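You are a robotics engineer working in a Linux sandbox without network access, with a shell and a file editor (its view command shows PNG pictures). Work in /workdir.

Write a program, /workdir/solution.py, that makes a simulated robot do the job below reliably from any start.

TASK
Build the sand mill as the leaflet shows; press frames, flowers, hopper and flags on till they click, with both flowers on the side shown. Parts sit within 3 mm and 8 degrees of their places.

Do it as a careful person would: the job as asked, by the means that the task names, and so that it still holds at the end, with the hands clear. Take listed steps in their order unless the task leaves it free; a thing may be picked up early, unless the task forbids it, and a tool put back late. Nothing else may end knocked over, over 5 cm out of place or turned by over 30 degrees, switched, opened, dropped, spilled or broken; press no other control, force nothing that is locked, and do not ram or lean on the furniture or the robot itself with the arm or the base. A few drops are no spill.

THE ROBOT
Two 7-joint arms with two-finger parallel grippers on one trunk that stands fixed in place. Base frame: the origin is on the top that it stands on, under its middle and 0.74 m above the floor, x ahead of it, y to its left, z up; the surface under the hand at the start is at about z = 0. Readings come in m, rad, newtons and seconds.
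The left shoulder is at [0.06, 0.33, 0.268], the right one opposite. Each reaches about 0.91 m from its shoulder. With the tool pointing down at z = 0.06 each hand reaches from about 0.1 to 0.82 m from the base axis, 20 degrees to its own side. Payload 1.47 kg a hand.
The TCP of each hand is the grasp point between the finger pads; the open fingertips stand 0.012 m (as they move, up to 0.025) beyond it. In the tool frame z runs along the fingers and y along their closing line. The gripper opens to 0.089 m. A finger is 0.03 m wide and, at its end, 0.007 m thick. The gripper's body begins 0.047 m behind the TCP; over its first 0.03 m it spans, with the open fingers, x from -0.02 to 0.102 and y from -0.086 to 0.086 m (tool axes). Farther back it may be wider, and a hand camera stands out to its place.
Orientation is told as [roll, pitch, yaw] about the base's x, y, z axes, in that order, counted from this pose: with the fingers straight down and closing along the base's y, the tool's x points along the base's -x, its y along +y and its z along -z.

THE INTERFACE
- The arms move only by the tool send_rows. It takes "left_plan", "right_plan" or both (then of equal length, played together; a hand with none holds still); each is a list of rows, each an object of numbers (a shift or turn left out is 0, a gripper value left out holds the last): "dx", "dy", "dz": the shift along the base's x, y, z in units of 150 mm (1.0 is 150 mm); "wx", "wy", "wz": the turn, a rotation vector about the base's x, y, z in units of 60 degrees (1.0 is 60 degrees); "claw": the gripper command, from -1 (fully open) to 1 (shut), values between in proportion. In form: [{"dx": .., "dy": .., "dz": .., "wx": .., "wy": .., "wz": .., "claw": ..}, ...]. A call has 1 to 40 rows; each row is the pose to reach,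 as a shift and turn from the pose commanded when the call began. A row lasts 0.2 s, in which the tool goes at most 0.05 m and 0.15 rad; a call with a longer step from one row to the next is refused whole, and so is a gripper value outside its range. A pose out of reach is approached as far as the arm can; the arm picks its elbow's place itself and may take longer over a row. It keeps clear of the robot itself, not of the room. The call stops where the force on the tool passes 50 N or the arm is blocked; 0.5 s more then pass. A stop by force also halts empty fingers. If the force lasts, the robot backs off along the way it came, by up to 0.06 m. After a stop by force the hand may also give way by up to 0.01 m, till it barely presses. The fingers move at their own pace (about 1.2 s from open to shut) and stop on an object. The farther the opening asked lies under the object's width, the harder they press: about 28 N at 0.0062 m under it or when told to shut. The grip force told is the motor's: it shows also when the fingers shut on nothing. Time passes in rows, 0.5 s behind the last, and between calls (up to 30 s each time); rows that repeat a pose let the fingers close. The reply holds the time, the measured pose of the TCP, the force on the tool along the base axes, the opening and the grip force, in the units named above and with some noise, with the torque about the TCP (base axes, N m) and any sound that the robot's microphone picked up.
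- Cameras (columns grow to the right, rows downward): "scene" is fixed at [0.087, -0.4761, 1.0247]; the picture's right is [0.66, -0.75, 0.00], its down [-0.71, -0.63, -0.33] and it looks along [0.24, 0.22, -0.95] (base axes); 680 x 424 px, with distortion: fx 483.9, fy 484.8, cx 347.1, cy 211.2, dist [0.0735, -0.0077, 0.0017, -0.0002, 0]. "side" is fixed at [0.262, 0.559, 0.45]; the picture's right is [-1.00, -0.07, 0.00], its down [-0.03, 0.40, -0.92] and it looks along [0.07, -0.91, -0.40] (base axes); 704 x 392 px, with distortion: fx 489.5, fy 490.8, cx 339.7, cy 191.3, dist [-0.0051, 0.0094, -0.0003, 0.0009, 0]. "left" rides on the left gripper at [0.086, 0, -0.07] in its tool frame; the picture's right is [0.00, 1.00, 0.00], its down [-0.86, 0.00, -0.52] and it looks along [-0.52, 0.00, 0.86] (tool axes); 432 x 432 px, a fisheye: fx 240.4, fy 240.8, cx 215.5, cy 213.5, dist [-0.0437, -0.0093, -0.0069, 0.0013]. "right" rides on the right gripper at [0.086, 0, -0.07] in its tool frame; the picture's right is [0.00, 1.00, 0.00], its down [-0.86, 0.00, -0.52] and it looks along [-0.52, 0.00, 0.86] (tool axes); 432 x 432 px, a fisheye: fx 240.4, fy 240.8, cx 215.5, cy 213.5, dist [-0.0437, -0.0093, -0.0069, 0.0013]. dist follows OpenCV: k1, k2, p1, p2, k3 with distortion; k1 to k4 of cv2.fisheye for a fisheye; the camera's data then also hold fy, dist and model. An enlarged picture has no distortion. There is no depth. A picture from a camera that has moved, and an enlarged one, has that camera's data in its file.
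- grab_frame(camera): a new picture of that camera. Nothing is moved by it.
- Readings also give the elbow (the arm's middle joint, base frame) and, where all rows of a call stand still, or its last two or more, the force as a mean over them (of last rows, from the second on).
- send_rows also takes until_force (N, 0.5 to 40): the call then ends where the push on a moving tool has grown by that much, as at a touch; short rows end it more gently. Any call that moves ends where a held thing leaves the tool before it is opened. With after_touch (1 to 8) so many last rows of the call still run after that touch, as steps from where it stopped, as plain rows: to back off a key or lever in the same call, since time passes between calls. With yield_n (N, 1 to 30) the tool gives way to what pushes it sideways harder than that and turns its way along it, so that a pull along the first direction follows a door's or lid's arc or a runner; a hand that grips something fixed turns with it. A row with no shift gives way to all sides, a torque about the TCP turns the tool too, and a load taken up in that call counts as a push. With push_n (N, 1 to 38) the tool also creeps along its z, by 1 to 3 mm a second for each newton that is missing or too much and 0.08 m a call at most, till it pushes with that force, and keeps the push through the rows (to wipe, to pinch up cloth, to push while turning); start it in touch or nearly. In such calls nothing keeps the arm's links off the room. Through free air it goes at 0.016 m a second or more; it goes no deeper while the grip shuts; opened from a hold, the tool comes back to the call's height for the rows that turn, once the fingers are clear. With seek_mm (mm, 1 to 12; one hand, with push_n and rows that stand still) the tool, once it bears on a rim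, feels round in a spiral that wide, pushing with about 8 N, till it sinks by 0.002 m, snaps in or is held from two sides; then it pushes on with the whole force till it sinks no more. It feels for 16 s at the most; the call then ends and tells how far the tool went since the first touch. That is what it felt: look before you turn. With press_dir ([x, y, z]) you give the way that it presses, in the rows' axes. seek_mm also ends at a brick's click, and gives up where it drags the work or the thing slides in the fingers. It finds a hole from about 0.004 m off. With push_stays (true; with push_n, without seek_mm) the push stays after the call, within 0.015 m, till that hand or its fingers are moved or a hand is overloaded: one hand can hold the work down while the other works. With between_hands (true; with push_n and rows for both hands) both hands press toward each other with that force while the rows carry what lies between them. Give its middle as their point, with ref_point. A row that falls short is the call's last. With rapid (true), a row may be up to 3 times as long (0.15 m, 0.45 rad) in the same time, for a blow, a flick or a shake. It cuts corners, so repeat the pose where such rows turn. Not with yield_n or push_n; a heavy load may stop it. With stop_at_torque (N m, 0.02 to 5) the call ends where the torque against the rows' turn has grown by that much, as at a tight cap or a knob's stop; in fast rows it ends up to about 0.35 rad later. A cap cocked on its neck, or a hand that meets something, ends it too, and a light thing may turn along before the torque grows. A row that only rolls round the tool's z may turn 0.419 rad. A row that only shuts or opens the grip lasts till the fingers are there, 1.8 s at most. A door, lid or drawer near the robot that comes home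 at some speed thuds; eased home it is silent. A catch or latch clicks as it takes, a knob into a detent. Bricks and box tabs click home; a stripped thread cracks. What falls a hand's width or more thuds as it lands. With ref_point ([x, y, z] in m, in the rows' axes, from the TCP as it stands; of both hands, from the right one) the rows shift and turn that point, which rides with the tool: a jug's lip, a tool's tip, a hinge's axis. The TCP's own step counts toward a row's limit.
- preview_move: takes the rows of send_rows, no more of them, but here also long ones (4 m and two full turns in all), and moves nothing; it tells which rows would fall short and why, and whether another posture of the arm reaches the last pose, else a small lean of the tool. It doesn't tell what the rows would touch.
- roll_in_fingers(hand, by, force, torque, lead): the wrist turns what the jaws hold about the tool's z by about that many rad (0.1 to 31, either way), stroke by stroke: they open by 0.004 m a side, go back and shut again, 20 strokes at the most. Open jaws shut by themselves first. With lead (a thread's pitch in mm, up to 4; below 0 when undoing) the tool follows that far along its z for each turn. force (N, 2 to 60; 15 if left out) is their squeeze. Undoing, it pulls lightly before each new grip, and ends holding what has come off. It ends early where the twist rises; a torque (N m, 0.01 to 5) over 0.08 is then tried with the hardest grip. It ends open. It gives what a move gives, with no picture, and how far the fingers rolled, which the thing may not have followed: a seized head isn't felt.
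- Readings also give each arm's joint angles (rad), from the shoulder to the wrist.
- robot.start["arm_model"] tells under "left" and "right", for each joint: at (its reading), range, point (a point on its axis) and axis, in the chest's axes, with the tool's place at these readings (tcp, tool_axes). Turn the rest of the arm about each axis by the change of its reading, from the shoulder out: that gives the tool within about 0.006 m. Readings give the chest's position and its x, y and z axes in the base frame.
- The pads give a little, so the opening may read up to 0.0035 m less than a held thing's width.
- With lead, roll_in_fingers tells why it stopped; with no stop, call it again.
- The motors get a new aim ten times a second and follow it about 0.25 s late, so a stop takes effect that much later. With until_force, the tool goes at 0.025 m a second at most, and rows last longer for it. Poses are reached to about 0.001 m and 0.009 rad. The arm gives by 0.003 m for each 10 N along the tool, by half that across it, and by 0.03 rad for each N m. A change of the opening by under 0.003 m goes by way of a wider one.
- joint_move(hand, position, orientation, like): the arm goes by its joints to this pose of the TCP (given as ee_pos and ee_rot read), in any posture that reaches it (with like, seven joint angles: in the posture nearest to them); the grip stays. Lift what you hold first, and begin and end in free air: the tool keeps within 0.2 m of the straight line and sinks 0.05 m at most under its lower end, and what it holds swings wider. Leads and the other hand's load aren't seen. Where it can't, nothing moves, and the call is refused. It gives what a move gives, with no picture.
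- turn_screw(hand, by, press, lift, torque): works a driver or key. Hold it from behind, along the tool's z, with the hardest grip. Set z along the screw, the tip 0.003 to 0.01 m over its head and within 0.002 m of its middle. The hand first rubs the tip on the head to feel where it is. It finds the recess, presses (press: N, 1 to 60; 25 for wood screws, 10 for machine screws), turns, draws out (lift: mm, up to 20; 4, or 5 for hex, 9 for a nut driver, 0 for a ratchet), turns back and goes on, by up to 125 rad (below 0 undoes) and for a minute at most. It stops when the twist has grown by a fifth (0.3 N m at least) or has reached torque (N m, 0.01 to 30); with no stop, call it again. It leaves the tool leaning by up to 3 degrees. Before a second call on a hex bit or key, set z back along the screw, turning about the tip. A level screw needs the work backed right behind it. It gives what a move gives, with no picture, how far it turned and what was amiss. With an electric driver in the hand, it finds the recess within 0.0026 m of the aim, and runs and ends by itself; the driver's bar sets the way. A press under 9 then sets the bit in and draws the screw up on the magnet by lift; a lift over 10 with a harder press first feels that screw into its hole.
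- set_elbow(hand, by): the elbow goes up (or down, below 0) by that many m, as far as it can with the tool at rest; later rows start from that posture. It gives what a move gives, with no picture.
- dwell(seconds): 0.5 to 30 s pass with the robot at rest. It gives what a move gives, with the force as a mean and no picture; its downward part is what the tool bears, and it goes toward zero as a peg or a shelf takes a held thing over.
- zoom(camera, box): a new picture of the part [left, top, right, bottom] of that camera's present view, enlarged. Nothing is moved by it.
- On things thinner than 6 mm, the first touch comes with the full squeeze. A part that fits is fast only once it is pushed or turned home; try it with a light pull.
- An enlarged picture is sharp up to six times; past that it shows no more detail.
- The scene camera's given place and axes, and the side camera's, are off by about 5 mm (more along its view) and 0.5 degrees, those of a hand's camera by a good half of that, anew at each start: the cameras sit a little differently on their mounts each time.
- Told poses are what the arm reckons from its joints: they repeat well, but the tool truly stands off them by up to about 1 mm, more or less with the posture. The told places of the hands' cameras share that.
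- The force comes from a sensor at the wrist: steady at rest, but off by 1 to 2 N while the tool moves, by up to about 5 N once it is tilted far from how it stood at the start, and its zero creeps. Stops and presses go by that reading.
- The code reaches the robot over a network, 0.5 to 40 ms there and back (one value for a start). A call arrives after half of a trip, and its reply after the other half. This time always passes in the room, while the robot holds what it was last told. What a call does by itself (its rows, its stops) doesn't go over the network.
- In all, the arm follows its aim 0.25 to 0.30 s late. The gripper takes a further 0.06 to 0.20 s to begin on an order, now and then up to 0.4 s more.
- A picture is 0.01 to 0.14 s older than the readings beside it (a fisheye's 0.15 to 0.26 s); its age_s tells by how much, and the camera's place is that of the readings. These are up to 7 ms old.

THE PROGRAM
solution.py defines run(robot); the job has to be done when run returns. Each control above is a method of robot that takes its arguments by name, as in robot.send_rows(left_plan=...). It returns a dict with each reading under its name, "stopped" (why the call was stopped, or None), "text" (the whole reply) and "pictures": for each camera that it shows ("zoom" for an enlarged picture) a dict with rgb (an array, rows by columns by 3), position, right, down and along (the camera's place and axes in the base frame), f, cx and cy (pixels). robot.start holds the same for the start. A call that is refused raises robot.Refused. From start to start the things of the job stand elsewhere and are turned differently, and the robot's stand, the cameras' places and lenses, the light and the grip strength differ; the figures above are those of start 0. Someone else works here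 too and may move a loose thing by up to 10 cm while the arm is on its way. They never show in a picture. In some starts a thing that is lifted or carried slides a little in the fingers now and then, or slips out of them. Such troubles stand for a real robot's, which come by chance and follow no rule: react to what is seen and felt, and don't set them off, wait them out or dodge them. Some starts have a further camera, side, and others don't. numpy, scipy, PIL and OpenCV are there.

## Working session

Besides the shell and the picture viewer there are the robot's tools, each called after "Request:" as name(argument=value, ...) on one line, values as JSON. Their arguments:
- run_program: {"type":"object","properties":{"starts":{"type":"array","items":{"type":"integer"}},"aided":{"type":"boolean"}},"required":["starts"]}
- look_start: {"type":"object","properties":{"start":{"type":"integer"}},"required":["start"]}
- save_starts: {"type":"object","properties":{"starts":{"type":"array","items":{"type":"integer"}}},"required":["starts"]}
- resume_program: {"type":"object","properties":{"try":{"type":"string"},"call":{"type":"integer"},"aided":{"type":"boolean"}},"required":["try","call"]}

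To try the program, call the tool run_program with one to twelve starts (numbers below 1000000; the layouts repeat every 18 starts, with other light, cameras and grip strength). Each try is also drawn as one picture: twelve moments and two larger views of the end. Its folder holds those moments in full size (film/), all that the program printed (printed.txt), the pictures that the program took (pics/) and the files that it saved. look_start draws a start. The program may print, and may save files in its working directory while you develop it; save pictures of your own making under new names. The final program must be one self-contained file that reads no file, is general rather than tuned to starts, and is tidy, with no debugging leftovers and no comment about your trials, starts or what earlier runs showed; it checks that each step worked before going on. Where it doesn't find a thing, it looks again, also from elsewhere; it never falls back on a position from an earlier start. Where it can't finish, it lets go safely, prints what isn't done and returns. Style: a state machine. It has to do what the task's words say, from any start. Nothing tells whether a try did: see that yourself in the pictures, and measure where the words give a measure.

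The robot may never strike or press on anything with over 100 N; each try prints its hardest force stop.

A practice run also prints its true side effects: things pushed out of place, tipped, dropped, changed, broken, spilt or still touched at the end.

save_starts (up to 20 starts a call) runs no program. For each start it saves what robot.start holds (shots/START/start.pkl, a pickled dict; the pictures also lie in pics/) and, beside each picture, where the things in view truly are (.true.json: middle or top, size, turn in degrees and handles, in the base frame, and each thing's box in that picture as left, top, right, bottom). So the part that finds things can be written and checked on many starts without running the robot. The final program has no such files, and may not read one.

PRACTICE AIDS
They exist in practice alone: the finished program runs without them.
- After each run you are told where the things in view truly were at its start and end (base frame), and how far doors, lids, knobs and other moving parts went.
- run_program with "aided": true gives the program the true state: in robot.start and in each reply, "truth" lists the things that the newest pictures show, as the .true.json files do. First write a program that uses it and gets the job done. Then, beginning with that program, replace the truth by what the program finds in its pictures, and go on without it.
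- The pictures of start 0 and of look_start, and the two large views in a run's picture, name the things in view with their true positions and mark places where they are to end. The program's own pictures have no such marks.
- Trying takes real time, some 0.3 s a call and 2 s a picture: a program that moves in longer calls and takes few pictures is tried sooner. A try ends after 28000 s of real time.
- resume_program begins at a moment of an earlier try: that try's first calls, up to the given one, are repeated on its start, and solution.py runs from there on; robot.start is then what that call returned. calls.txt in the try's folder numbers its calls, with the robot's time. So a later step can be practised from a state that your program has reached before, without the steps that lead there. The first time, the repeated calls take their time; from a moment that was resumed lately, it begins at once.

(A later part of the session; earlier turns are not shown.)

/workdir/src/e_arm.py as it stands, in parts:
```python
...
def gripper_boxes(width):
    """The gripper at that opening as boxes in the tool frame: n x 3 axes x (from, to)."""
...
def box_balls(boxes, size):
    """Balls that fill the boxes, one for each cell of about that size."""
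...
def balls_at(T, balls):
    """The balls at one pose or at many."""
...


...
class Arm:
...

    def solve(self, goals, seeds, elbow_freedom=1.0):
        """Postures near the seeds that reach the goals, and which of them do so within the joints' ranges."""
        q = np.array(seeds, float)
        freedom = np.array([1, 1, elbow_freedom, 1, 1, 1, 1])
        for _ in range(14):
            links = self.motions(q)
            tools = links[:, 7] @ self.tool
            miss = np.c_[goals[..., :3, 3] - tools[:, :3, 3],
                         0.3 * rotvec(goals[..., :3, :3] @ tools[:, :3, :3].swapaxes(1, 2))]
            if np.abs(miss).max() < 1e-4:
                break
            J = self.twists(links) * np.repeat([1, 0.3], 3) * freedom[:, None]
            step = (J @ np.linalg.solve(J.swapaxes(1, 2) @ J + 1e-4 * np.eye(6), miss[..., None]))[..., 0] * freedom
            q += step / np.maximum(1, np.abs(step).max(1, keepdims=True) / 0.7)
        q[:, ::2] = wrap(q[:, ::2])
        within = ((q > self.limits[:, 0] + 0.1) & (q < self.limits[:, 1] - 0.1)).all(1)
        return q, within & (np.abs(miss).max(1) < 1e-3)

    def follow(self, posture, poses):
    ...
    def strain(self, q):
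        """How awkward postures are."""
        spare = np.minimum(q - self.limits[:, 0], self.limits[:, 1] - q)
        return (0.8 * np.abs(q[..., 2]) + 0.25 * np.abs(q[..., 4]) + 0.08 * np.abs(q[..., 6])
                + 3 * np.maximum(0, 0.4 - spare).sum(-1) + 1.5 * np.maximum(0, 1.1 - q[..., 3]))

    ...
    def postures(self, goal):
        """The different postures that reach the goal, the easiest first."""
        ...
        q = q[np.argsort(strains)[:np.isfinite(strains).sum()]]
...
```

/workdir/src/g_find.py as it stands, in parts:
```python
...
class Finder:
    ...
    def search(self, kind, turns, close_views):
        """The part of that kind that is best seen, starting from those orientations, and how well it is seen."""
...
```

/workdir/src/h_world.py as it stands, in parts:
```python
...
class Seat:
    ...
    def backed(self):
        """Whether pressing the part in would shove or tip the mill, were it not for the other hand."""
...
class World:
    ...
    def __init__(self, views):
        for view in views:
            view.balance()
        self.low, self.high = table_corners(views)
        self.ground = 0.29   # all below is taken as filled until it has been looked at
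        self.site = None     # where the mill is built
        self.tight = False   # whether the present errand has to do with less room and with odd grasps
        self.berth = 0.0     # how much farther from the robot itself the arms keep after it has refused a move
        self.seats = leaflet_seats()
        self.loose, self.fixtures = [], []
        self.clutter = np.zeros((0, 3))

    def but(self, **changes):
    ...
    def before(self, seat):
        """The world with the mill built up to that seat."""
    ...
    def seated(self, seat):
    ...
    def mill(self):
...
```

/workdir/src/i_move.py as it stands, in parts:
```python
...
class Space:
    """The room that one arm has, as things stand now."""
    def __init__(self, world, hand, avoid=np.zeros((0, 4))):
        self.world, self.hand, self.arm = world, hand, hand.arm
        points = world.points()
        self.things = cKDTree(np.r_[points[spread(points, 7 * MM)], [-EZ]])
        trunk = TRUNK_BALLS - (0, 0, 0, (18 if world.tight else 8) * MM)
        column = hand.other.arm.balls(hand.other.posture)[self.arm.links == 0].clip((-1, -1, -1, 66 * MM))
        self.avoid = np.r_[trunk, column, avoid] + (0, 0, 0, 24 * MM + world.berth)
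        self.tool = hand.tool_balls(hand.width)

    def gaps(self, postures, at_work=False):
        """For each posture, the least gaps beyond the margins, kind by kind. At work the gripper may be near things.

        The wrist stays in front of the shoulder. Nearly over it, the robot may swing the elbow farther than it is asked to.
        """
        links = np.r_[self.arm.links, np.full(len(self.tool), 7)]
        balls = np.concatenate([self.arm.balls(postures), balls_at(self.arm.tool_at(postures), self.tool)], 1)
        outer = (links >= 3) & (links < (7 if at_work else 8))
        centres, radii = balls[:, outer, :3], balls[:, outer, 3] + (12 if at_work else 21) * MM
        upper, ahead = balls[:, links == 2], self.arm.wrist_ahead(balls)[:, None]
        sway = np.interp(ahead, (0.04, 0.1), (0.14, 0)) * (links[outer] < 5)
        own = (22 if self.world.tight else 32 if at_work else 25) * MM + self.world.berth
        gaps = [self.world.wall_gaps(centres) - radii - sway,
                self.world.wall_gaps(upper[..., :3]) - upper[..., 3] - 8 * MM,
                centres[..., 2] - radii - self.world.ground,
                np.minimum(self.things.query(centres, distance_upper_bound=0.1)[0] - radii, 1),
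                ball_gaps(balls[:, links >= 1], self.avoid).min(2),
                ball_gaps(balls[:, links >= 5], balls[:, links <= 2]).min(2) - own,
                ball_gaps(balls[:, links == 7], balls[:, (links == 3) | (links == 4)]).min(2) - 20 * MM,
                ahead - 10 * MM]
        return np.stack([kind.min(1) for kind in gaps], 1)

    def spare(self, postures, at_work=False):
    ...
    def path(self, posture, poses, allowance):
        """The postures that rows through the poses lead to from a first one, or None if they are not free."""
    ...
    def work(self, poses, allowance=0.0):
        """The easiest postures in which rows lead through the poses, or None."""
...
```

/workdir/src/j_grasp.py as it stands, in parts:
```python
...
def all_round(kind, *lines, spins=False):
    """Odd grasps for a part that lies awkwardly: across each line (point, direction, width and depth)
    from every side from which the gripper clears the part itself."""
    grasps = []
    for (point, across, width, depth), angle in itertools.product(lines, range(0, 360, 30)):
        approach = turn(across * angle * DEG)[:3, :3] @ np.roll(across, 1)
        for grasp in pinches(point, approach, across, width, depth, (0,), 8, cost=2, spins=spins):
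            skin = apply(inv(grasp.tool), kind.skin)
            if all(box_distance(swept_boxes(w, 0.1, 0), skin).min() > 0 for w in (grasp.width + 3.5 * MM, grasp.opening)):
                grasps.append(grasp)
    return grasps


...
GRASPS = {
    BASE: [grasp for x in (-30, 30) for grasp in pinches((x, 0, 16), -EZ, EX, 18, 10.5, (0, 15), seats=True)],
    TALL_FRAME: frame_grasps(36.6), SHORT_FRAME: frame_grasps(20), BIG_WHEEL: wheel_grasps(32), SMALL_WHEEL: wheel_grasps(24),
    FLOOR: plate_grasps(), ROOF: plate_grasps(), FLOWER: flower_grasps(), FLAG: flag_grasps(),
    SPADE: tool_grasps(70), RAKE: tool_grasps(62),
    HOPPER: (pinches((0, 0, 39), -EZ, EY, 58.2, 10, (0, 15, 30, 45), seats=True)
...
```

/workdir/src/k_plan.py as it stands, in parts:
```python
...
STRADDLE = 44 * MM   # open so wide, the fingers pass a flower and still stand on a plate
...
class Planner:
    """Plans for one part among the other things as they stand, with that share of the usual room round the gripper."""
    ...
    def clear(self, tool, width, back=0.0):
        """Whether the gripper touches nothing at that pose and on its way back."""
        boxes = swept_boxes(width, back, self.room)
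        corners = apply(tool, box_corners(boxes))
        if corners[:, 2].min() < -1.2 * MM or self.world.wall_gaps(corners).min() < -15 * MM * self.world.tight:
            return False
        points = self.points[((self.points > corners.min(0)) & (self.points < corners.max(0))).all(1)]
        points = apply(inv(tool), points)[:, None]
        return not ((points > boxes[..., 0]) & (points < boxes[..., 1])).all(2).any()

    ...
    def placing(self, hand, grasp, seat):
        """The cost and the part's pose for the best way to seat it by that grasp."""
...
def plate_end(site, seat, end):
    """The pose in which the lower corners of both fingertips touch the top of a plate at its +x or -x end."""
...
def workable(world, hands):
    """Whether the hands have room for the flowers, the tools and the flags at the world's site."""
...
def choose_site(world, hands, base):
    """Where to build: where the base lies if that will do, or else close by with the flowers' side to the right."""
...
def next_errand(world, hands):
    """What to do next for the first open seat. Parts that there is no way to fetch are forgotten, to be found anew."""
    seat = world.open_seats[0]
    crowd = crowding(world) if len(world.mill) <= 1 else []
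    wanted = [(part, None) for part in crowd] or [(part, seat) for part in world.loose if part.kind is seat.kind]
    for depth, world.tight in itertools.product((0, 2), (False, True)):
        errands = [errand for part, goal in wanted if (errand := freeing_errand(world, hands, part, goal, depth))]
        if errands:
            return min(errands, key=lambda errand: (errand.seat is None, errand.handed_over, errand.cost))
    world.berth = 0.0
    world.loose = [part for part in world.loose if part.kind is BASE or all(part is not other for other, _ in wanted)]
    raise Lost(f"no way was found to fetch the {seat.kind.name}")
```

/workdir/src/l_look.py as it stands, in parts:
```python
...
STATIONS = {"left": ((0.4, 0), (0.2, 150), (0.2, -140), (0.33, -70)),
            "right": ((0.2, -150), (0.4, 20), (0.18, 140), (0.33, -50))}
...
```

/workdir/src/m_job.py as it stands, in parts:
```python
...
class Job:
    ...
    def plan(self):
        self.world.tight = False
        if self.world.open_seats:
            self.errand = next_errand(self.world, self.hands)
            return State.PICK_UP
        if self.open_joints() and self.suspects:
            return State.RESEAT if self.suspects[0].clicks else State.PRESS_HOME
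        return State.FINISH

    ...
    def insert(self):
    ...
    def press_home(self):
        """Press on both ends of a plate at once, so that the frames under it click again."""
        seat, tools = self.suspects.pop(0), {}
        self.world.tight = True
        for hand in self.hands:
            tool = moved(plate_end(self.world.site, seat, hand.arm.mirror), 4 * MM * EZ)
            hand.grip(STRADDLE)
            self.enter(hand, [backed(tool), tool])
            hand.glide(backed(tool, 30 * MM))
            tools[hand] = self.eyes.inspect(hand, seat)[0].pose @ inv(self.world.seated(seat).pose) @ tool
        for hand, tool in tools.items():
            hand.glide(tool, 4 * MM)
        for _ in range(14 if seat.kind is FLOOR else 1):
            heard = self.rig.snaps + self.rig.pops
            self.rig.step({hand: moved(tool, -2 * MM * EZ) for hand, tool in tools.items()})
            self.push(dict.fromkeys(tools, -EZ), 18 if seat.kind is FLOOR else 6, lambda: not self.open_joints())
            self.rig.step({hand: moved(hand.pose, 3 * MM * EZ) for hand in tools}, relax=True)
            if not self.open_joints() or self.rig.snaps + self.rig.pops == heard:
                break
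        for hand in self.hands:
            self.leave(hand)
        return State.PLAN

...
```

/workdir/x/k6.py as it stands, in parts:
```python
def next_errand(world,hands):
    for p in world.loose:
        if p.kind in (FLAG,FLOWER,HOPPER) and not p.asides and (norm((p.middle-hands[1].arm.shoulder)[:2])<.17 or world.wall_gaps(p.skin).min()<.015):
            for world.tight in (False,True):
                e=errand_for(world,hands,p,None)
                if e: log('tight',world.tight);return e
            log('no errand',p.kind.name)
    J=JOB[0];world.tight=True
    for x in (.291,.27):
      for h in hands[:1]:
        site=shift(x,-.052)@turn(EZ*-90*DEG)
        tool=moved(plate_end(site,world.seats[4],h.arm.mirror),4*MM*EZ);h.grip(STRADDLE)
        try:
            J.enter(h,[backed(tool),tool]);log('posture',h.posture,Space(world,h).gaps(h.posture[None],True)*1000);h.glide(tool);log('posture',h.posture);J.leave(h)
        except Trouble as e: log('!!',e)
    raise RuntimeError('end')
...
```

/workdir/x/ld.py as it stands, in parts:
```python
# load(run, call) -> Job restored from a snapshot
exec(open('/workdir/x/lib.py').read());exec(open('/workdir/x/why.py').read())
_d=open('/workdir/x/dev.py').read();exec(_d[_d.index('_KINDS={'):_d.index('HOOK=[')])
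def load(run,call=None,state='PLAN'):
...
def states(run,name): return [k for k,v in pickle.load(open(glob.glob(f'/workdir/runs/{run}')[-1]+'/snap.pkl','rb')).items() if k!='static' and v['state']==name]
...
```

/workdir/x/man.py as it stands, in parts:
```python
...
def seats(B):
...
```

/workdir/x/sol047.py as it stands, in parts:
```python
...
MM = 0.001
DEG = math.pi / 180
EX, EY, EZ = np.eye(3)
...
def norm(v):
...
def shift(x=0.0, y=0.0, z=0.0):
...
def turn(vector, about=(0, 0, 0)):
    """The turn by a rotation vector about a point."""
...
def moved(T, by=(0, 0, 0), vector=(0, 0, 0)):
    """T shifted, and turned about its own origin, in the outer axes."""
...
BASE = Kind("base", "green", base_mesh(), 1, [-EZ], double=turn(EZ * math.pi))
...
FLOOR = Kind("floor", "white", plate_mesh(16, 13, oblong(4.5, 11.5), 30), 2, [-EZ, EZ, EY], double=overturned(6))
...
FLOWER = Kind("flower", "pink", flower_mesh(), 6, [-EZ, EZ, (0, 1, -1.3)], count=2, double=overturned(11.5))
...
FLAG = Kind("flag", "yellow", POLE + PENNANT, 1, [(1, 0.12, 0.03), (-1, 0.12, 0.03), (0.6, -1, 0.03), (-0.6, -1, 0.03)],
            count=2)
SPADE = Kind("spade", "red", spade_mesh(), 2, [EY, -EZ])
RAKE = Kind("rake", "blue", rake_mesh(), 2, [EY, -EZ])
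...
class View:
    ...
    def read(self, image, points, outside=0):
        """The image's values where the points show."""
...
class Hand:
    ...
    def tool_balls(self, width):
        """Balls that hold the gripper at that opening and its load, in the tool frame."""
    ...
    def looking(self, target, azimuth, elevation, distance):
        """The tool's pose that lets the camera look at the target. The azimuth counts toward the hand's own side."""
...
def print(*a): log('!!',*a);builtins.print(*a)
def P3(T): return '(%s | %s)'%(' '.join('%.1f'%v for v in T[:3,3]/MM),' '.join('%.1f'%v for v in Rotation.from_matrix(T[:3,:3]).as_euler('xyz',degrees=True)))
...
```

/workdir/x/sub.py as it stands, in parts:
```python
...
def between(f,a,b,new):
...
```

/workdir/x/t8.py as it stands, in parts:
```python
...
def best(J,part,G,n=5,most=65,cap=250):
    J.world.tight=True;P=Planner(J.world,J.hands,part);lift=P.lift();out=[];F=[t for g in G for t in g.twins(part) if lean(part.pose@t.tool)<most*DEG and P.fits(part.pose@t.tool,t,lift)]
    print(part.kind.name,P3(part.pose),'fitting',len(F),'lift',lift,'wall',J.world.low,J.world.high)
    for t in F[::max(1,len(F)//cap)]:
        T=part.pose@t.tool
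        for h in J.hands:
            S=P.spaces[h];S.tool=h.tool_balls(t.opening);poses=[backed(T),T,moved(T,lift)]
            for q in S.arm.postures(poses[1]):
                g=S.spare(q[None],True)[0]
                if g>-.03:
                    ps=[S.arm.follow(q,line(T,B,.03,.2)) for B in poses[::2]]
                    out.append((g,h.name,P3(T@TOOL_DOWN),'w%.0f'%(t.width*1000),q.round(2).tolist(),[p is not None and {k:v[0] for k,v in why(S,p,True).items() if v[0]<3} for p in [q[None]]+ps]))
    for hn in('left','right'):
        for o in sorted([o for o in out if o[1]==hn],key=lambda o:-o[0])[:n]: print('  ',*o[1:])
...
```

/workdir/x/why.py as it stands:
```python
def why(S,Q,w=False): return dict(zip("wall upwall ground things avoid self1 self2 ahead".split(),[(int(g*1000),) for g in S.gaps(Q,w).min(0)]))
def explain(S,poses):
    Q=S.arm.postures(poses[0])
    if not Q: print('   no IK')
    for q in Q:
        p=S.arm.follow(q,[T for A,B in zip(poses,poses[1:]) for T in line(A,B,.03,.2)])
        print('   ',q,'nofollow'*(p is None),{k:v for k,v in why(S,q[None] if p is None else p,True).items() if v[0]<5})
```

```bash
cd /workdir && export OMP_NUM_THREADS=1 && python3 - <<'E'
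import sys;sys.path.insert(0,'x');from sub import *
sub('j',"itertools.product(lines, range(0, 360, 30))","itertools.product(lines, range(0, 360, 15))")
E
timeout 300 python3 x/t8.py 048_start118 187 flower | head -11; timeout 300 python3 x/t8.py 047_start110 640 flag | head -11
```

```text
flower (168.8 -379.4 22.0 | 0.0 0.0 29.7) fitting 76 lift [0.    0.    0.053] wall [-0.168 -0.48 ] [0.64  1.106]
   left (178.2 -374.1 52.3 | 0.0 30.0 29.7) w36 [1.26, 1.0, 0.01, 1.11, 0.61, 1.0, -1.69] [{'avoid': -5}, {'avoid': -5}, {'avoid': -5}]
   left (178.2 -374.1 52.3 | 0.0 30.0 29.7) w36 [1.26, 1.0, 0.01, 1.11, 0.61, 1.0, -1.69] [{'avoid': -5}, {'avoid': -5}, {'avoid': -5}]
   left (178.2 -374.1 52.3 | 0.0 30.0 29.7) w36 [0.94, 1.08, 0.58, 1.14, 0.02, 0.91, -1.42] [{'avoid': -5}, {'avoid': -5}, {'avoid': -5}]
   left (178.2 -374.1 52.3 | 0.0 30.0 29.7) w36 [0.94, 1.08, 0.58, 1.14, 0.02, 0.91, -1.42] [{'avoid': -5}, {'avoid': -5}, {'avoid': -5}]
   left (178.2 -374.1 52.3 | 0.0 30.0 29.7) w36 [0.71, 1.33, 1.11, 1.11, -0.64, 1.01, -1.13] [{'avoid': -5}, {'avoid': -5}, {'avoid': -5}]
   right (178.2 -374.1 52.3 | 0.0 30.0 29.7) w36 [0.03, -0.47, -0.0, 3.06, -0.28, 1.04, 2.85] [{'self1': 1}, {'self1': 1}, {'self1': 1}]
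   right (178.2 -374.1 52.3 | 0.0 30.0 29.7) w36 [0.03, -0.47, -0.0, 3.06, -0.28, 1.04, 2.85] [{'self1': 1}, {'self1': 1}, {'self1': 1}]
   right (178.2 -374.1 52.3 | 0.0 30.0 29.7) w36 [-0.64, -0.65, 0.89, 3.06, 0.29, 1.05, 2.43] [{'self1': -15}, {'self1': -15}, {'self1': -15}]
   right (178.2 -374.1 52.3 | 0.0 30.0 29.7) w36 [-0.64, -0.65, 0.89, 3.06, 0.29, 1.05, 2.43] [{'self1': -15}, {'self1': -15}, {'self1': -15}]
flower (220.2 -230.5 -0.1 | 0.0 -0.0 21.4) fitting 80 lift [0.    0.    0.045] wall [-0.168 -0.48 ] [0.64  1.106]
flag (171.5 -442.1 5.8 | -149.0 88.1 -47.5) fitting 71 lift [0.    0.    0.075] wall [-0.112 -0.478] [0.684 1.094]
   left (172.6 -416.4 29.6 | -2.0 45.9 45.1) w7 [0.94, 1.14, 0.58, 1.23, 0.43, 0.54, -1.57] [{'avoid': 1}, {'avoid': 1}, {'avoid': 0}]
   left (172.6 -416.4 29.6 | -2.0 45.9 45.1) w7 [1.29, 1.06, -0.0, 1.18, 1.1, 0.76, -1.84] [{'avoid': 1}, {'avoid': 1}, {'avoid': 0}]
   left (172.6 -416.4 29.6 | -2.0 45.9 45.1) w7 [1.8, 1.35, -1.06, 1.17, 1.99, 1.3, -1.85] [{'avoid': 1}, {'avoid': 1}, {'avoid': 0}]
   left (171.0 -408.5 29.4 | -2.0 45.9 45.1) w7 [0.92, 1.12, 0.58, 1.29, 0.46, 0.52, -1.59] [{'avoid': -2}, {'avoid': -2}, {'avoid': -3}]
   left (171.0 -408.5 29.4 | -2.0 45.9 45.1) w7 [1.29, 1.03, -0.0, 1.23, 1.12, 0.75, -1.87] [{'avoid': -2}, {'avoid': -2}, {'avoid': -3}]
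   right (172.6 -416.4 29.6 | -2.0 45.9 45.1) w7 [-0.47, -0.13, 0.6, 2.99, -0.53, 0.97, 2.9] [{}, {}, {}]
   right (171.0 -408.5 29.4 | -2.0 45.9 45.1) w7 [-0.43, -0.13, 0.6, 2.99, -0.5, 0.98, 2.91] [{'self1': 1}, {'self1': 1}, {'self1': 1}]
   right (171.0 -408.5 29.4 | -2.0 45.9 45.1) w7 [-0.97, -0.29, 1.24, 3.01, -0.24, 0.91, 2.72] [{'self1': -22}, {'self1': -22}, {'self1': -22}]
   right (172.6 -416.4 29.6 | -2.0 45.9 45.1) w7 [-1.01, -0.3, 1.24, 3.01, -0.27, 0.89, 2.71] [{'self1': -23}, {'self1': -23}, {'self1': -23}]
```

```bash
cd /workdir && export OMP_NUM_THREADS=1 && cat > x/t9.py <<'E'
exec(open('x/lib.py').read())
D=pickle.load(open('runs/045_start0/pv.pkl','rb'));out=[]
for w,foot,poses,txt in D:
    m=re.search(r"row ([\d, ]+) \(row (\d+): ([^;]*)",txt)
    if not foot or not m: continue
    rows=[int(a) for a in m[1].split(',')]
    if 'meet' not in m[3] or rows[0]<2: continue
    boxes=gripper_boxes(w*MM);ids=np.concatenate([[i]*len(box_balls(boxes[i:i+1],.036)) for i in range(len(boxes))])
    B=balls_at(poses[rows[0]-1],box_balls(boxes,.036));d=np.linalg.norm(B[:,:2]-(.06,-.33),axis=1)-B[:,3];i=d.argmin()
    out.append((ids[i],round(B[i,2]*1000),round(d[i]*1000),w,m[3][-14:],re.search('short by ([\d.]+)',txt)[1]))
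for o in sorted(out): print(*o)
E
python3 x/t9.py 2>/dev/null | column -c 200
```

```text
bash: column: command not found
```

```bash
cd /workdir && export OMP_NUM_THREADS=1 && python3 x/t9.py 2>/dev/null | awk '{printf "%s z%s d%s w%s %s| ", $1,$2,$3,$4,substr($(NF-1),1,4)}'
```

```text
4 z45 d80 w88.8 body| 4 z58 d79 w88.8 body| 8 z91 d80 w40 body| 8 z97 d92 w88.8 arm| 8 z103 d80 w88.8 arm| 8 z103 d95 w40 arm| 8 z104 d113 w88.8 arm| 8 z108 d113 w88.8 arm| 8 z114 d71 w88.8 arm| 8 z116 d85 w88.8 arm| 8 z122 d60 w88.8 arm| 8 z122 d92 w88.8 arm| 8 z124 d71 w88.8 arm| 8 z124 d101 w88.8 arm| 8 z124 d101 w88.8 arm| 8 z127 d59 w40 body| 8 z127 d68 w40 body| 8 z130 d69 w40 body| 8 z131 d81 w88.8 arm| 8 z133 d114 w40 arm| 8 z137 d118 w88.8 arm| 8 z139 d53 w88.8 body| 8 z140 d98 w88.8 arm| 8 z152 d63 w88.8 arm| 8 z154 d106 w88.8 arm| 8 z164 d85 w88.8 arm| 8 z169 d58 w88.8 body| 8 z187 d114 w88.8 arm| 8 z196 d113 w40 arm| 8 z199 d117 w40 arm| 8 z203 d100 w88.8 arm| 8 z206 d103 w88.8 arm| 8 z210 d109 w88.8 arm| 8 z246 d125 w40 arm| 8 z266 d129 w40 arm| 9 z94 d72 w40 body| 9 z114 d62 w0 body| 9 z247 d94 w0 arm| 10 z114 d106 w40 arm| 10 z117 d103 w0 arm| 10 z119 d90 w40 arm| 10 z124 d96 w40 arm| 10 z130 d110 w0 arm| 10 z135 d114 w0 arm| 10 z151 d128 w0 arm| 10 z153 d117 w0 arm| 10 z155 d110 w40 arm| 10 z166 d115 w40 arm| 10 z228 d122 w40 arm| 10 z243 d126 w40 arm| 10 z256 d115 w0 arm| 11 z144 d117 w0 arm| 11 z154 d99 w40 arm| 11 z157 d129 w40 arm| 11 z165 d110 w40 arm| 11 z165 d111 w40 arm| 11 z166 d110 w40 arm| 11 z171 d122 w0 arm| 11 z176 d131 w0 arm| 11 z177 d83 w40 arm| 11 z178 d110 w0 arm| 11 z180 d104 w0 arm| 11 z181 d127 w88.8 arm| 11 z182 d129 w88.8 arm| 11 z187 d104 w0 arm| 11 z189 d135 w40 arm| 11 z190 d133 w40 arm| 11 z196 d131 w40 arm| 11 z197 d127 w0 arm| 11 z198 d116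 w88.8 arm| 11 z217 d127 w40 arm| 11 z221 d132 w40 arm| 11 z276 d128 w88.8 arm| 11 z280 d133 w40 arm| 11 z303 d131 w0 arm| 11 z317 d124 w0 arm| 11 z328 d160 w0 arm| 12 z94 d100 w0 arm| 12 z100 d103 w0 arm| 12 z109 d101 w88.8 arm| 12 z110 d83 w88.8 arm| 12 z112 d71 w40 arm| 12 z118 d79 w0 arm| 12 z124 d72 w40 body| 12 z134 d108 w88.8 arm| 12 z136 d80 w40 arm| 12 z139 d85 w0 arm| 12 z145 d74 w40 arm| 12 z147 d99 w0 arm| 12 z151 d119 w0 arm| 12 z153 d73 w40 arm| 12 z154 d94 w40 arm| 12 z158 d76 w40 arm| 12 z164 d59 w0 body| 12 z167 d113 w0 arm| 12 z171 d128 w0 arm| 12 z180 d80 w40 arm| 12 z199 d53 w88.8 arm| 12 z213 d121 w40 arm| 12 z242 d109 w0 arm| 12 z266 d101 w88.8 arm| 12 z271 d116 w40 arm| 12 z275 d123 w88.8 arm| 12 z285 d116 w0 arm| 
```

```bash
cd /workdir && export OMP_NUM_THREADS=1 && python3 - <<'E'
import sys;sys.path.insert(0,'x');from sub import *
sub('e','''        within = ((q > self.limits[:, 0] + 0.1) & (q < self.limits[:, 1] - 0.1)).all(1)
        return q, within & (np.abs(miss).max(1) < 1e-3)
''','''        return q, (self.leeway(q).min(1) > 0.02) & (np.abs(miss).max(1) < 1e-3)
''')
sub('e','''    def solve(self,''','''    def leeway(self, postures):
        """How far each joint is from the nearer end of its range."""
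        return np.minimum(postures - self.limits[:, 0], self.limits[:, 1] - postures)

    def solve(self,''')
sub('e','''        spare = np.minimum(q - self.limits[:, 0], self.limits[:, 1] - q)
''','')
sub('e','0.4 - spare)','0.4 - self.leeway(q))')
sub('h','''        self.tight = False   # whether the present errand has to do with less room and with odd grasps
''','''        self.tight = 0       # with 1 the present errand makes do with less room and odd grasps, with 2 with the least room
''')
sub('i','''        self.avoid = np.r_[trunk, column, avoid] + (0, 0, 0, 24 * MM + world.berth)
''','''        self.berth = world.berth - 7 * MM * (world.tight == 2)
        self.avoid = np.r_[trunk, column, avoid] + (0, 0, 0, 24 * MM + self.berth)
''')
sub('i',"* MM + self.world.berth\n","* MM + self.berth\n")
sub('i','''                ahead - 10 * MM]''','''                (self.arm.leeway(postures) - 0.1) * 0.1 - self.berth,
                ahead - 10 * MM]''')
sub('k',"< -15 * MM * self.world.tight:","< (-15 * MM if self.world.tight else 0):")
sub('k',"for depth, world.tight in itertools.product((0, 2), (False, True)):","for world.tight, depth in ((0, 0), (1, 0), (0, 2), (2, 0), (2, 2)):")
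sub('m',"self.world.tight = False","self.world.tight = 0")
sub('m',"self.world.tight = True","self.world.tight = 1")
sub('x/why.py','self2 ahead"','self2 joints ahead"')
sub('x/t8.py','J.world.tight=True','J.world.tight=2')
sub('x/k6.py','(False,True)','(0,1,2)')
E
timeout 300 python3 x/t8.py 048_start118 187 flower | head -11; cat > x/t9.py <<'E'
exec(open('x/t7.py').read().split("if __name__")[0])
run='047_start125';J=load(run,810);W=J.world;W.tight=1;W.seats[0].filled=True
for x in (.24,.26,.28,.3):
  for y in (-.1,-.04,.02,.08):
    W.site=shift(x,y)@turn(EZ*-90*DEG);o=[]
    for h in J.hands:
      for s in (4,8):
        tool=moved(plate_end(W.site,W.seats[s],h.arm.mirror),4*MM*EZ);S=Space(W,h);S.tool=h.tool_balls(STRADDLE);o.append(S.work([backed(tool),tool]) is not None)
    print(x,y,o,workable(W,J.hands))
E
python3 x/t9.py; grep -h -m1 -A0 'PUT_DOWN' runs/047_start108/out.txt; cat > x/t10.py <<'E'
import pickle,glob,numpy as np
for d in sorted(glob.glob('runs/04[347]_start*'),key=lambda d:int(d.split('start')[1])%18):
    try: S=pickle.load(open(d+'/snap.pkl','rb'))
    except Exception: continue
    s=[v for k,v in S.items() if k!='static'][-1]
    if s['site'] is not None: print(int(d.split('start')[1])%18,(s['site'][:2,3]*1000).round(),end='; ')
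E
python3 x/t10.py
```

```text
flower (168.8 -379.4 22.0 | 0.0 0.0 29.7) fitting 76 lift [0.    0.    0.053] wall [-0.168 -0.48 ] [0.64  1.106]
   left (178.2 -374.1 52.3 | 0.0 30.0 29.7) w36 [1.26, 1.0, 0.01, 1.11, 0.61, 1.0, -1.69] [{'avoid': 1}, {'avoid': 1}, {'avoid': 1}]
   left (178.2 -374.1 52.3 | 0.0 30.0 29.7) w36 [1.26, 1.0, 0.01, 1.11, 0.61, 1.0, -1.69] [{'avoid': 1}, {'avoid': 1}, {'avoid': 1}]
   left (178.2 -374.1 52.3 | 0.0 30.0 29.7) w36 [0.94, 1.08, 0.58, 1.14, 0.02, 0.91, -1.42] [{'avoid': 1}, {'avoid': 1}, {'avoid': 1}]
   left (178.2 -374.1 52.3 | 0.0 30.0 29.7) w36 [0.94, 1.08, 0.58, 1.14, 0.02, 0.91, -1.42] [{'avoid': 1}, {'avoid': 1}, {'avoid': 1}]
   left (178.2 -374.1 52.3 | 0.0 30.0 29.7) w36 [0.71, 1.33, 1.11, 1.11, -0.64, 1.01, -1.13] [{'avoid': 1}, {'avoid': 1}, {'avoid': 1}]
   right (178.2 -374.1 52.3 | 0.0 30.0 29.7) w36 [0.01, -0.47, 0.03, 3.06, -0.26, 1.04, 2.84] [{}, {}, {}]
   right (178.2 -374.1 52.3 | 0.0 30.0 29.7) w36 [0.01, -0.47, 0.03, 3.06, -0.26, 1.04, 2.84] [{}, {}, {}]
   right (178.2 -374.1 52.3 | 0.0 30.0 29.7) w36 [-0.43, -0.55, 0.59, 3.07, 0.06, 1.02, 2.6] [{}, {}, {}]
   right (178.2 -374.1 52.3 | 0.0 30.0 29.7) w36 [-0.43, -0.55, 0.59, 3.07, 0.06, 1.02, 2.6] [{}, {}, {}]
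   right (175.9 -383.6 51.7 | 0.0 -20.0 149.7) w36 [-0.88, -0.69, 0.57, 3.1, 0.42, 1.06, -0.24] [{'wall': -2, 'joints': 2}, {'wall': -13, 'joints': 2}, {'wall': -2, 'joints': 2}]
0.24 -0.1 [False, False, False, False] False
0.24 -0.04 [False, False, False, False] False
0.24 0.02 [False, False, False, False] False
0.24 0.08 [False, False, False, False] False
0.26 -0.1 [True, True, False, False] False
0.26 -0.04 [False, False, False, False] False
0.26 0.02 [False, False, False, False] False
0.26 0.08 [False, False, True, False] True
0.28 -0.1 [True, True, True, True] True
0.28 -0.04 [True, False, True, False] False
0.28 0.02 [True, False, False, False] True
0.28 0.08 [False, False, True, True] True
0.3 -0.1 [True, True, True, True] True
0.3 -0.04 [True, True, True, True] True
0.3 0.02 [True, True, True, True] True
0.3 0.08 [False, False, True, True] False
== 71 PUT_DOWN clicks 0
0 [ 353. -245.]; 1 [319. -38.]; 1 [319. -37.]; 2 [298.  13.]; 2 [298.  13.]; 2 [297.  15.]; 3 [317. -10.]; 3 [320.  -9.]; 4 [ 246. -267.]; 4 [ 248. -268.]; 5 [299. -52.]; 5 [298. -51.]; 6 [ 318. -116.]; 6 [ 319. -117.]; 7 [298. -43.]; 8 [319. -91.]; 9 [347. -54.]; 9 [349. -55.]; 10 [323.  -4.]; 10 [319.   1.]; 10 [318.  18.]; 11 [313. -53.]; 12 [ 339. -106.]; 13 [ 319. -356.]; 13 [ 318. -355.]; 14 [323. -41.]; 14 [320. -42.]; 14 [318. -42.]; 15 [318. -95.]; 16 [317. -62.]; 17 [291. -51.]; 17 [290. -51.]; 
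```

```bash
cd /workdir && export OMP_NUM_THREADS=1 && python3 - <<'E'
import sys;sys.path.insert(0,'x');from sub import *
between('k','def workable','def choose_site','''def workable(world, hands):
    """Whether the hands have room at the world's site to press on the floor, and for the flowers, the tools and the flags."""
    tools = [part for part in world.loose if part.kind in (RAKE, SPADE)]
    for seat in world.seats:
        if seat.kind is FLOOR:
            finished = world.before(world.seats[-1]).but(loose=[], tight=1)
            ends = {hand: plate_end(world.site, seat, hand.arm.mirror) for hand in hands}
            if any(Space(finished, hand).work([backed(tool), tool]) is None for hand, tool in ends.items()):
                return False
        elif seat.kind in (FLOWER, RAKE, SPADE, FLAG):
            planner = Planner(world.before(seat).but(loose=tools), hands, world.seated(seat))
            if not any(planner.placing(hand, grasp, seat)[0] < math.inf for hand in hands[seat.kind is not FLAG:]
                       for grasp in GRASPS[seat.kind] if grasp.seats):
                return False
    return True


''')
E
cat > x/site.py <<'E'
exec(open('x/ld.py').read())
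for run in sys.argv[1:]:
    J=load(run,states(run,'PLAN')[0]);W=J.world;old=W.site;t=time.time()
    if W.mill: W.loose.append(W.mill[0]);W.seats[0].filled=False
    base=next(p for p in W.loose if p.kind is BASE)
    n=0
    for hand,ys in((J.hands[1],np.linspace((W.low[1]+.35)/2,W.low[1]+.2,4)),(J.hands[0],np.linspace(.3,(W.low[1]+.35)/2+.1,4))):
      S=Space(W.but(ground=.29),hand)
      for k in range(3):
        o=[]
        for y,(x,az) in zip(ys,STATIONS[hand.name]):
          G=[hand.looking(np.array([x,y,0]),az+50*k+a,e,.46/math.sin(e*DEG)) for a in(0,30,-30,60,-60) for e in(72,62)]
          o.append(next((i for i,g in enumerate(G) if (S.spare(hand.arm.postures(g))>.003).any()),'-'))
        print(''.join(map(str,o)),end=' ')
    try: s=choose_site(W,J.hands,base);print(run,int(run.split('start')[1])%18,P3(s),P3(old),'%.0fs'%(time.time()-t),flush=True)
    except Trouble as e: print(run,e)
E
mv x/site.py x/sites.py
(timeout 550 python3 x/sites.py 047_start108 047_start109 047_start110 044_start93 044_start94 047_start113 047_start114 044_start97 047_start116 > x/a.out 2>&1 &) ; timeout 550 python3 x/sites.py 044_start99 047_start118 047_start119 044_start102 047_start121 047_start122 044_start105 047_start124 047_start125; sleep 3; cat x/a.out
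```

```text
0010 0010 2010 0000 0000 0000 044_start99 9 (349.6 -57.1 0.0 | 0.1 0.1 -95.8) (349.6 -57.1 0.0 | 0.1 0.1 -95.8) 3s
0010 0010 2010 0000 0000 0000 047_start118 10 (320.0 -2.0 0.0 | 0.0 0.0 -90.0) (320.0 -2.0 0.0 | 0.0 0.0 -90.0) 3s
0010 0010 2010 0000 0000 0000 047_start119 11 (314.9 -55.2 -0.0 | 0.0 0.1 -86.9) (314.9 -55.2 -0.0 | 0.0 0.1 -86.9) 3s
0010 0010 2010 0000 0000 0000 044_start102 12 (340.0 -104.3 0.0 | 0.0 0.0 -90.0) (340.0 -104.3 0.0 | 0.0 0.0 -90.0) 3s
0000 0000 0000 0000 0000 0000 047_start121 13 (320.5 -356.8 -0.0 | 0.1 0.1 -93.7) (320.5 -356.8 -0.0 | 0.1 0.1 -93.7) 3s
0010 0010 4010 0000 0000 0000 047_start122 14 (320.0 -43.8 0.0 | 0.0 0.0 -90.0) (320.0 -43.8 0.0 | 0.0 0.0 -90.0) 3s
0010 0010 2010 0000 0000 0000 044_start105 15 (320.0 -96.6 0.0 | 0.0 0.0 -90.0) (320.0 -96.6 0.0 | 0.0 0.0 -90.0) 3s
0010 0010 2010 0000 0000 0000 047_start124 16 (320.0 -63.3 0.0 | 0.0 0.0 -90.0) (320.0 -63.3 0.0 | 0.0 0.0 -90.0) 2s
0010 0010 2010 0000 0000 0000 047_start125 17 (291.5 -51.4 0.0 | -0.0 0.1 -87.8) (291.5 -51.4 0.0 | -0.0 0.1 -87.8) 2s
0000 0000 2000 0000 0000 0000 047_start108 0 (350.0 -245.3 0.0 | 0.1 0.0 -88.6) (350.0 -245.3 0.0 | 0.1 0.0 -88.6) 3s
0010 0010 2010 0000 0000 0000 047_start109 1 (320.0 -40.2 0.0 | 0.0 0.0 -90.0) (320.0 -40.2 0.0 | 0.0 0.0 -90.0) 3s
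0010 0010 4010 0000 0000 0000 047_start110 2 (300.0 11.4 0.0 | 0.0 0.0 -90.0) (300.0 11.4 0.0 | 0.0 0.0 -90.0) 3s
0010 0010 4010 0000 0000 0000 044_start93 3 (320.0 -11.0 0.0 | 0.0 0.0 -90.0) (320.0 -11.0 0.0 | 0.0 0.0 -90.0) 6s
0000 0000 2000 0000 0000 0000 044_start94 4 (248.1 -269.3 -0.0 | 0.0 0.0 -93.2) (248.1 -269.3 -0.0 | 0.0 0.0 -93.2) 2s
0010 0010 2010 0000 0000 0000 047_start113 5 (300.0 -53.3 0.0 | 0.0 0.0 -90.0) (300.0 -53.3 0.0 | 0.0 0.0 -90.0) 2s
0010 0010 0010 0000 0000 0000 047_start114 6 (320.0 -117.7 0.0 | 0.0 0.0 -90.0) (320.0 -117.7 0.0 | 0.0 0.0 -90.0) 2s
0010 0010 2010 0000 0000 0000 044_start97 7 (300.0 -45.2 0.0 | 0.0 0.0 -90.0) (300.0 -45.2 0.0 | 0.0 0.0 -90.0) 2s
0010 0010 2010 0000 0000 0000 047_start116 8 (320.0 -92.2 0.0 | 0.0 0.0 -90.0) (320.0 -92.2 0.0 | 0.0 0.0 -90.0) 3s
```

```bash
cd /workdir && for r in 113 121 125 114 108 109 116 124 119; do echo "--- $r"; grep -n '^!!' runs/047_start$r/out.txt | cut -c1-170; done; grep 'FIND' runs/047_start113/out.txt | head -40 | cut -c1-210
```

```text
--- 113
31:!! SURVEY: not found: hopper, teal frame, spade, rake
63:!! SURVEY: not found: spade, rake
96:!! SURVEY: not found: floor, flower, rake
596:!! INSERT: the right arm was stopped: stopped (right hand): the held thing left the tool; the commanded pose is now the measured one
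--- 121
495:!! INSPECT: the flower is not where it was expected
789:!! INSERT: the flag is not where it was expected
801:!! INSERT: the flag is not where it was expected
843:!! INSERT: the flag is not where it was expected
858:!! PUT_DOWN: the flag is not where it was expected
941:!! INSERT: the left hand was stopped: out of reach
944:!! RECOVER: the left hand was stopped: out of reach
--- 125
465:!! INSERT: the left hand was stopped: out of reach
526:!! INSERT: the rake caught on its way in
549:!! INSERT: the rake caught on its way in
572:!! INSERT: the rake caught on its way in
830:!! PRESS_HOME: no room to work for the left hand
835:!! PRESS_HOME: no room to work for the left hand
840:!! PRESS_HOME: no room to work for the left hand
870:!! PRESS_HOME: no room to work for the left hand
875:!! PRESS_HOME: no room to work for the left hand
928:!! PRESS_HOME: no room to work for the left hand
998:!! PRESS_HOME: no room to work for the left hand
1003:!! PRESS_HOME: no room to work for the left hand
1048:!! PRESS_HOME: no room to work for the left hand
1053:!! PRESS_HOME: no room to work for the left hand
1061:!! Not done: 2 of the joints did not click
--- 114
51:!! PICK_UP: the left hand was stopped: stopped in row 1 (left hand): the held thing left the tool; the commanded pose is now the measured one
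231:!! INSERT: the floor has turned in the fingers
609:!! HAND_OVER: the hands cannot meet with the flag
612:!! HAND_OVER: the hands cannot meet with the flag
615:!! HAND_OVER: the hands cannot meet with the flag
646:!! HAND_OVER: the left hand was stopped: out of reach
--- 108
--- 109
322:!! PICK_UP: the roof is not where it was expected
408:!! INSERT: the left arm arrived in a posture that leaves it no room
--- 116
--- 124
551:!! PICK_UP: seen from close by, the flag needs another grasp
562:!! PICK_UP: seen from close by, the flag needs another grasp
583:!! HAND_OVER: the flag has turned in the fingers
--- 119
303:!! INSERT: the right arm was stopped: stopped (right hand): the arm was blocked (forearm on something outside); the commanded pose is now the measured one
  FIND base (239.9 -52.8 -0.0 | -0.0 -0.0 -95.8) [[(0, 0.61, 3532), (2, 0.5, 3604), (0, 0.5, 3599)], [(0, 0.61, 3531), (0, 0.53, 3603)], (0.94, 0.94)]
  FIND roof (348.4 -214.2 -0.1 | -0.0 0.0 68.5) [[(0, 0.71, 3498), (0, 0.62, 3551)], [(0, 0.74, 3544), (0, 0.62, 3614)], [(0, 0.74, 3541), (0, 0.62, 3611)], [(179, 0.78, 1461), (0, 0.73, 1761), (68, 0.27, 1767)
  FIND floor (377.3 569.7 49.1 | -97.1 -10.0 95.4) [[(96, 0.45, 1303), (84, 0.45, 1192), (80, 0.39, 1042), (164, 0.29, 1386), (14, 0.26, 1609)], [(96, 0.45, 1304), (84, 0.45, 1200)], (0.8, 0.81), [(11, 0.37, 14
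  FIND yellow wheel (243.7 143.3 31.8 | 89.9 -3.4 4.5) [[(90, 0.59, 1210), (89, 0.39, 1271), (85, 0.38, 1285), (120, 0.37, 1309), (24, 0.37, 1160), (90, 0.59, 1271), (90, 0.39, 1303), (89, 0.38, 1345), (29, 0.3
  FIND orange wheel (205.7 268.3 23.8 | -90.0 5.2 179.5) [[(89, 0.62, 1373), (112, 0.54, 1385), (90, 0.68, 1361), (37, 0.38, 1302), (89, 0.62, 1373), (90, 0.69, 1360)], [(90, 0.69, 1362), (89, 0.62, 1380)], (0.
  FIND hopper None [[(10, 0.35, 1428), (52, 0.35, 1326), (50, 0.32, 878), (158, 0.28, 758)], [(13, 0.36, 1423)], (0.86, 0.86)]
  FIND blue frame (393.5 291.0 15.9 | -0.5 0.4 -179.9) [[(0, 0.62, 1520), (0, 0.62, 1520), (6, 0.25, 1465), (104, 0.14, 1377)], [(0, 0.62, 1520)], (0.59, 0.56)]
  FIND blue frame (393.1 190.1 16.0 | -0.2 0.1 0.1) [[(0, 0.62, 1488), (0, 0.62, 1488), (0, 0.22, 1489), (66, 0.16, 1456)], [(0, 0.62, 1488)], (0.6, 0.57)]
  FIND teal frame (393.1 140.6 15.9 | -0.2 -0.0 0.1) [[(2, 0.33, 753), (1, 0.36, 706), (107, 0.36, 731)], [(1, 0.36, 712)], (0.73, 0.51), [(0, 0.64, 1333), (0, 0.24, 1316), (1, 0.17, 1314), (100, 0.24, 1207)], 
  FIND teal frame None [[(1, 0.33, 758), (1, 0.36, 710), (1, 0.36, 711), (103, 0.27, 699)], [(1, 0.35, 712)], (0.7, 0.5), [(86, 0.36, 1041), (83, 0.36, 1000), (81, 0.35, 1113), (15, 0.31, 1112)], [(89, 0.37, 10
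  FIND sieve (406.6 76.1 0.2 | 0.1 -0.0 -7.7) [[(2, 0.58, 789), (132, 0.58, 609), (130, 0.53, 611), (129, 0.54, 611), (129, 0.54, 610)], [(0, 0.61, 786), (0, 0.75, 756)], (0.96, 0.99)]
  FIND flower (270.1 -377.1 22.0 | 0.0 -0.0 30.2) [[(3, 0.51, 564), (177, 0.54, 536), (0, 0.72, 610)], [(0, 0.72, 608), (178, 0.71, 538)], (0.85, 0.81)]
  FIND flower (329.5 -331.2 10.1 | -2.2 1.2 29.4) [[(0, 0.45, 872), (177, 0.54, 799), (2, 0.57, 863), (37, 0.34, 904), (0, 0.42, 867)], [(2, 0.56, 864), (177, 0.55, 799), (0, 0.47, 869)], (0.86, 0.79)]
  FIND spade None [[(2, 0.25, 624), (1, 0.24, 662), (68, 0.38, 548)], [(70, 0.37, 528)], (0.62, 0.55), [(1, 0.17, 650), (1, 0.2, 650), (1, 0.18, 650), (127, 0.22, 605)], [(2, 0.21, 650)], (0.61, 0.42), [(91, 0.
  FIND rake None [[(0, 0.13, 555), (111, 0.25, 735), (75, 0.28, 815)], [(76, 0.3, 773)], (0.43, 0.31), [(0, 0.33, 644), (0, 0.48, 530), (58, 0.28, 622)], [(0, 0.49, 538)], (0.4, 0.12)]
  FIND flag (490.3 -137.2 5.6 | 92.5 53.4 -121.2) [[(88, 0.53, 712), (99, 0.53, 703), (91, 0.52, 717), (93, 0.43, 671), (86, 0.38, 715), (91, 0.6, 663)], [(91, 0.6, 662)], (0.86, 0.85)]
  FIND flag (179.3 -256.5 5.6 | 91.7 27.6 -40.1) [[(92, 0.74, 272), (91, 0.7, 276), (91, 0.62, 258), (92, 0.65, 287), (87, 0.58, 263), (91, 0.74, 271), (91, 0.63, 279), (91, 0.59, 263)], [(91, 0.73, 270)], (0.9
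  FIND base (242.7 -53.6 -0.1 | -0.0 0.0 -95.7) [[(0, 0.72, 3736), (0, 0.63, 3725), (0, 0.7, 3729), (0, 0.62, 3718)], [(0, 0.7, 3729), (0, 0.62, 3717)], (0.93, 0.98)]
  FIND roof (348.4 -214.0 -0.1 | -0.0 0.0 68.5) [[(0, 0.72, 3732), (0, 0.63, 3713)], [(0, 0.71, 3744), (0, 0.6, 3739)], [(0, 0.71, 3743), (0, 0.6, 3738)], [(175, 0.45, 1265), (2, 0.44, 1506), (5, 0.4, 1456), (8
  FIND floor (420.4 -46.8 0.0 | -0.0 0.0 -120.0) [[(179, 0.75, 1660), (172, 0.48, 1749), (179, 0.73, 1660), (6, 0.37, 1967), (90, 0.28, 1782), (179, 0.73, 1660)], [(179, 0.73, 1660), (0, 0.72, 1960)], (0.87, 0.
  FIND yellow wheel (243.6 143.5 31.8 | -90.0 0.5 -175.7) [[(89, 0.65, 1345), (90, 0.58, 1346), (88, 0.39, 1294), (29, 0.33, 1245), (129, 0.37, 1298), (89, 0.38, 1280), (137, 0.34, 1274)], [(89, 0.65, 1346), (9
  FIND orange wheel (206.0 267.3 23.9 | 90.0 1.3 -0.6) [[(128, 0.43, 1337), (128, 0.36, 1294), (37, 0.38, 1316), (86, 0.57, 1299), (89, 0.61, 1309)], [(89, 0.61, 1306), (89, 0.66, 1308)], (0.75, 0.82)]
  FIND hopper (574.4 -253.4 -0.1 | 0.1 0.1 14.0) [[(0, 0.67, 1338), (54, 0.4, 1455), (54, 0.38, 1443), (177, 0.36, 716), (179, 0.34, 726)], [(0, 0.67, 1321)], (0.94, 0.93)]
  FIND blue frame (395.8 292.2 16.0 | -2.3 2.0 -179.9) [[(3, 0.62, 1485), (3, 0.63, 1486), (2, 0.27, 1315), (115, 0.23, 1206)], [(3, 0.62, 1486)], (0.77, 0.71)]
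  FIND blue frame (393.3 190.6 15.9 | -0.0 0.0 0.3) [[(0, 0.6, 1435), (5, 0.34, 1406), (0, 0.24, 1472), (117, 0.17, 1303)], [(0, 0.6, 1435)], (0.54, 0.54)]
  FIND teal frame (393.3 140.7 15.9 | -0.1 0.0 0.2) [[(1, 0.28, 1011), (1, 0.3, 980), (1, 0.29, 1046), (70, 0.32, 1020)], [(1, 0.3, 979)], (0.71, 0.56), [(88, 0.26, 1028), (91, 0.3, 1140), (97, 0.25, 1052), (1,
  FIND teal frame (393.2 239.5 15.9 | 0.1 -0.0 -180.0) [[(1, 0.29, 1043), (2, 0.29, 938), (2, 0.29, 1074), (84, 0.31, 1027)], [(1, 0.31, 1098)], (0.73, 0.5), [(92, 0.3, 1090), (95, 0.31, 1055), (90, 0.3, 1138),
  FIND sieve (406.5 75.7 0.3 | 0.0 -0.1 30.4) [[(0, 0.74, 788), (129, 0.43, 599), (129, 0.5, 609)], [(0, 0.74, 790)], (0.98, 0.98)]
  FIND flower (328.3 -315.2 22.0 | 0.0 -0.0 -150.4) [[(0, 0.74, 868), (177, 0.53, 786), (2, 0.56, 865), (0, 0.74, 870), (0, 0.43, 869)], [(0, 0.74, 868), (179, 0.68, 780)], (0.87, 0.78)]
  FIND flower (270.0 -376.8 22.0 | -0.0 -0.0 30.2) [[(0, 0.74, 884), (0, 0.44, 881), (177, 0.55, 797), (1, 0.57, 877), (0, 0.39, 878), (0, 0.34, 877)], [(0, 0.74, 884), (179, 0.7, 789)], (0.85, 0.78)]
  FIND spade None [[(1, 0.18, 623), (1, 0.19, 635), (0, 0.18, 619), (99, 0.18, 560)], [(0, 0.19, 635)], (0.49, 0.4)]
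  FIND rake None []
  FIND flag (179.7 -251.2 8.4 | 92.3 11.8 -39.5) [[(92, 0.76, 686), (87, 0.59, 671), (89, 0.63, 719), (89, 0.55, 710), (86, 0.58, 670), (91, 0.69, 664), (91, 0.57, 662)], [(92, 0.77, 686), (91, 0.69, 675)], (0.
  FIND flag (488.6 -136.6 5.9 | 92.1 47.2 -121.6) [[(92, 0.57, 657), (91, 0.47, 718), (89, 0.48, 655), (91, 0.53, 656), (88, 0.45, 664), (91, 0.59, 642), (91, 0.48, 635), (91, 0.57, 663), (91, 0.41, 619)], [(91
  FIND base (242.5 -54.0 -0.2 | -0.0 0.0 -95.7) [[(0, 0.68, 3846), (0, 0.61, 3844), (0, 0.6, 3841)], [(0, 0.68, 3845), (0, 0.6, 3841)], (0.97, 0.97)]
  FIND roof (348.2 -214.6 -0.2 | -0.0 -0.0 68.5) [[(0, 0.69, 3833), (0, 0.61, 3819)], [(0, 0.72, 3846), (0, 0.61, 3837)], [(0, 0.72, 3844), (0, 0.61, 3840)], [(0, 0.72, 1759), (179, 0.77, 1461), (89, 0.32, 1455
  FIND floor None [[(19, 0.39, 1470), (167, 0.44, 1314), (99, 0.33, 1228), (179, 0.4, 1295), (90, 0.33, 1245)], [(90, 0.33, 1241), (89, 0.31, 1470)], (0.64, 0.52), [(31, 0.33, 633), (77, 0.31, 737), (105, 0.49,
  FIND yellow wheel (243.3 142.8 31.6 | -90.0 -5.1 -175.7) [[(89, 0.69, 1340), (89, 0.6, 1323), (90, 0.38, 1356), (29, 0.35, 1297), (137, 0.37, 1252), (89, 0.67, 1341)], [(89, 0.67, 1341), (89, 0.6, 1336)], (0.
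  FIND orange wheel (205.7 268.1 23.8 | -90.0 1.9 179.5) [[(89, 0.64, 1357), (89, 0.59, 1366), (128, 0.37, 1301), (37, 0.35, 1160)], [(89, 0.64, 1357), (89, 0.6, 1363)], (0.85, 0.86)]
  FIND hopper (574.1 -253.6 -0.1 | 0.1 0.1 2.4) [[(0, 0.71, 1242), (52, 0.41, 1378), (54, 0.41, 1348), (172, 0.37, 724), (0, 0.71, 1217), (54, 0.41, 1386)], [(0, 0.72, 1260)], (0.95, 0.95)]
```

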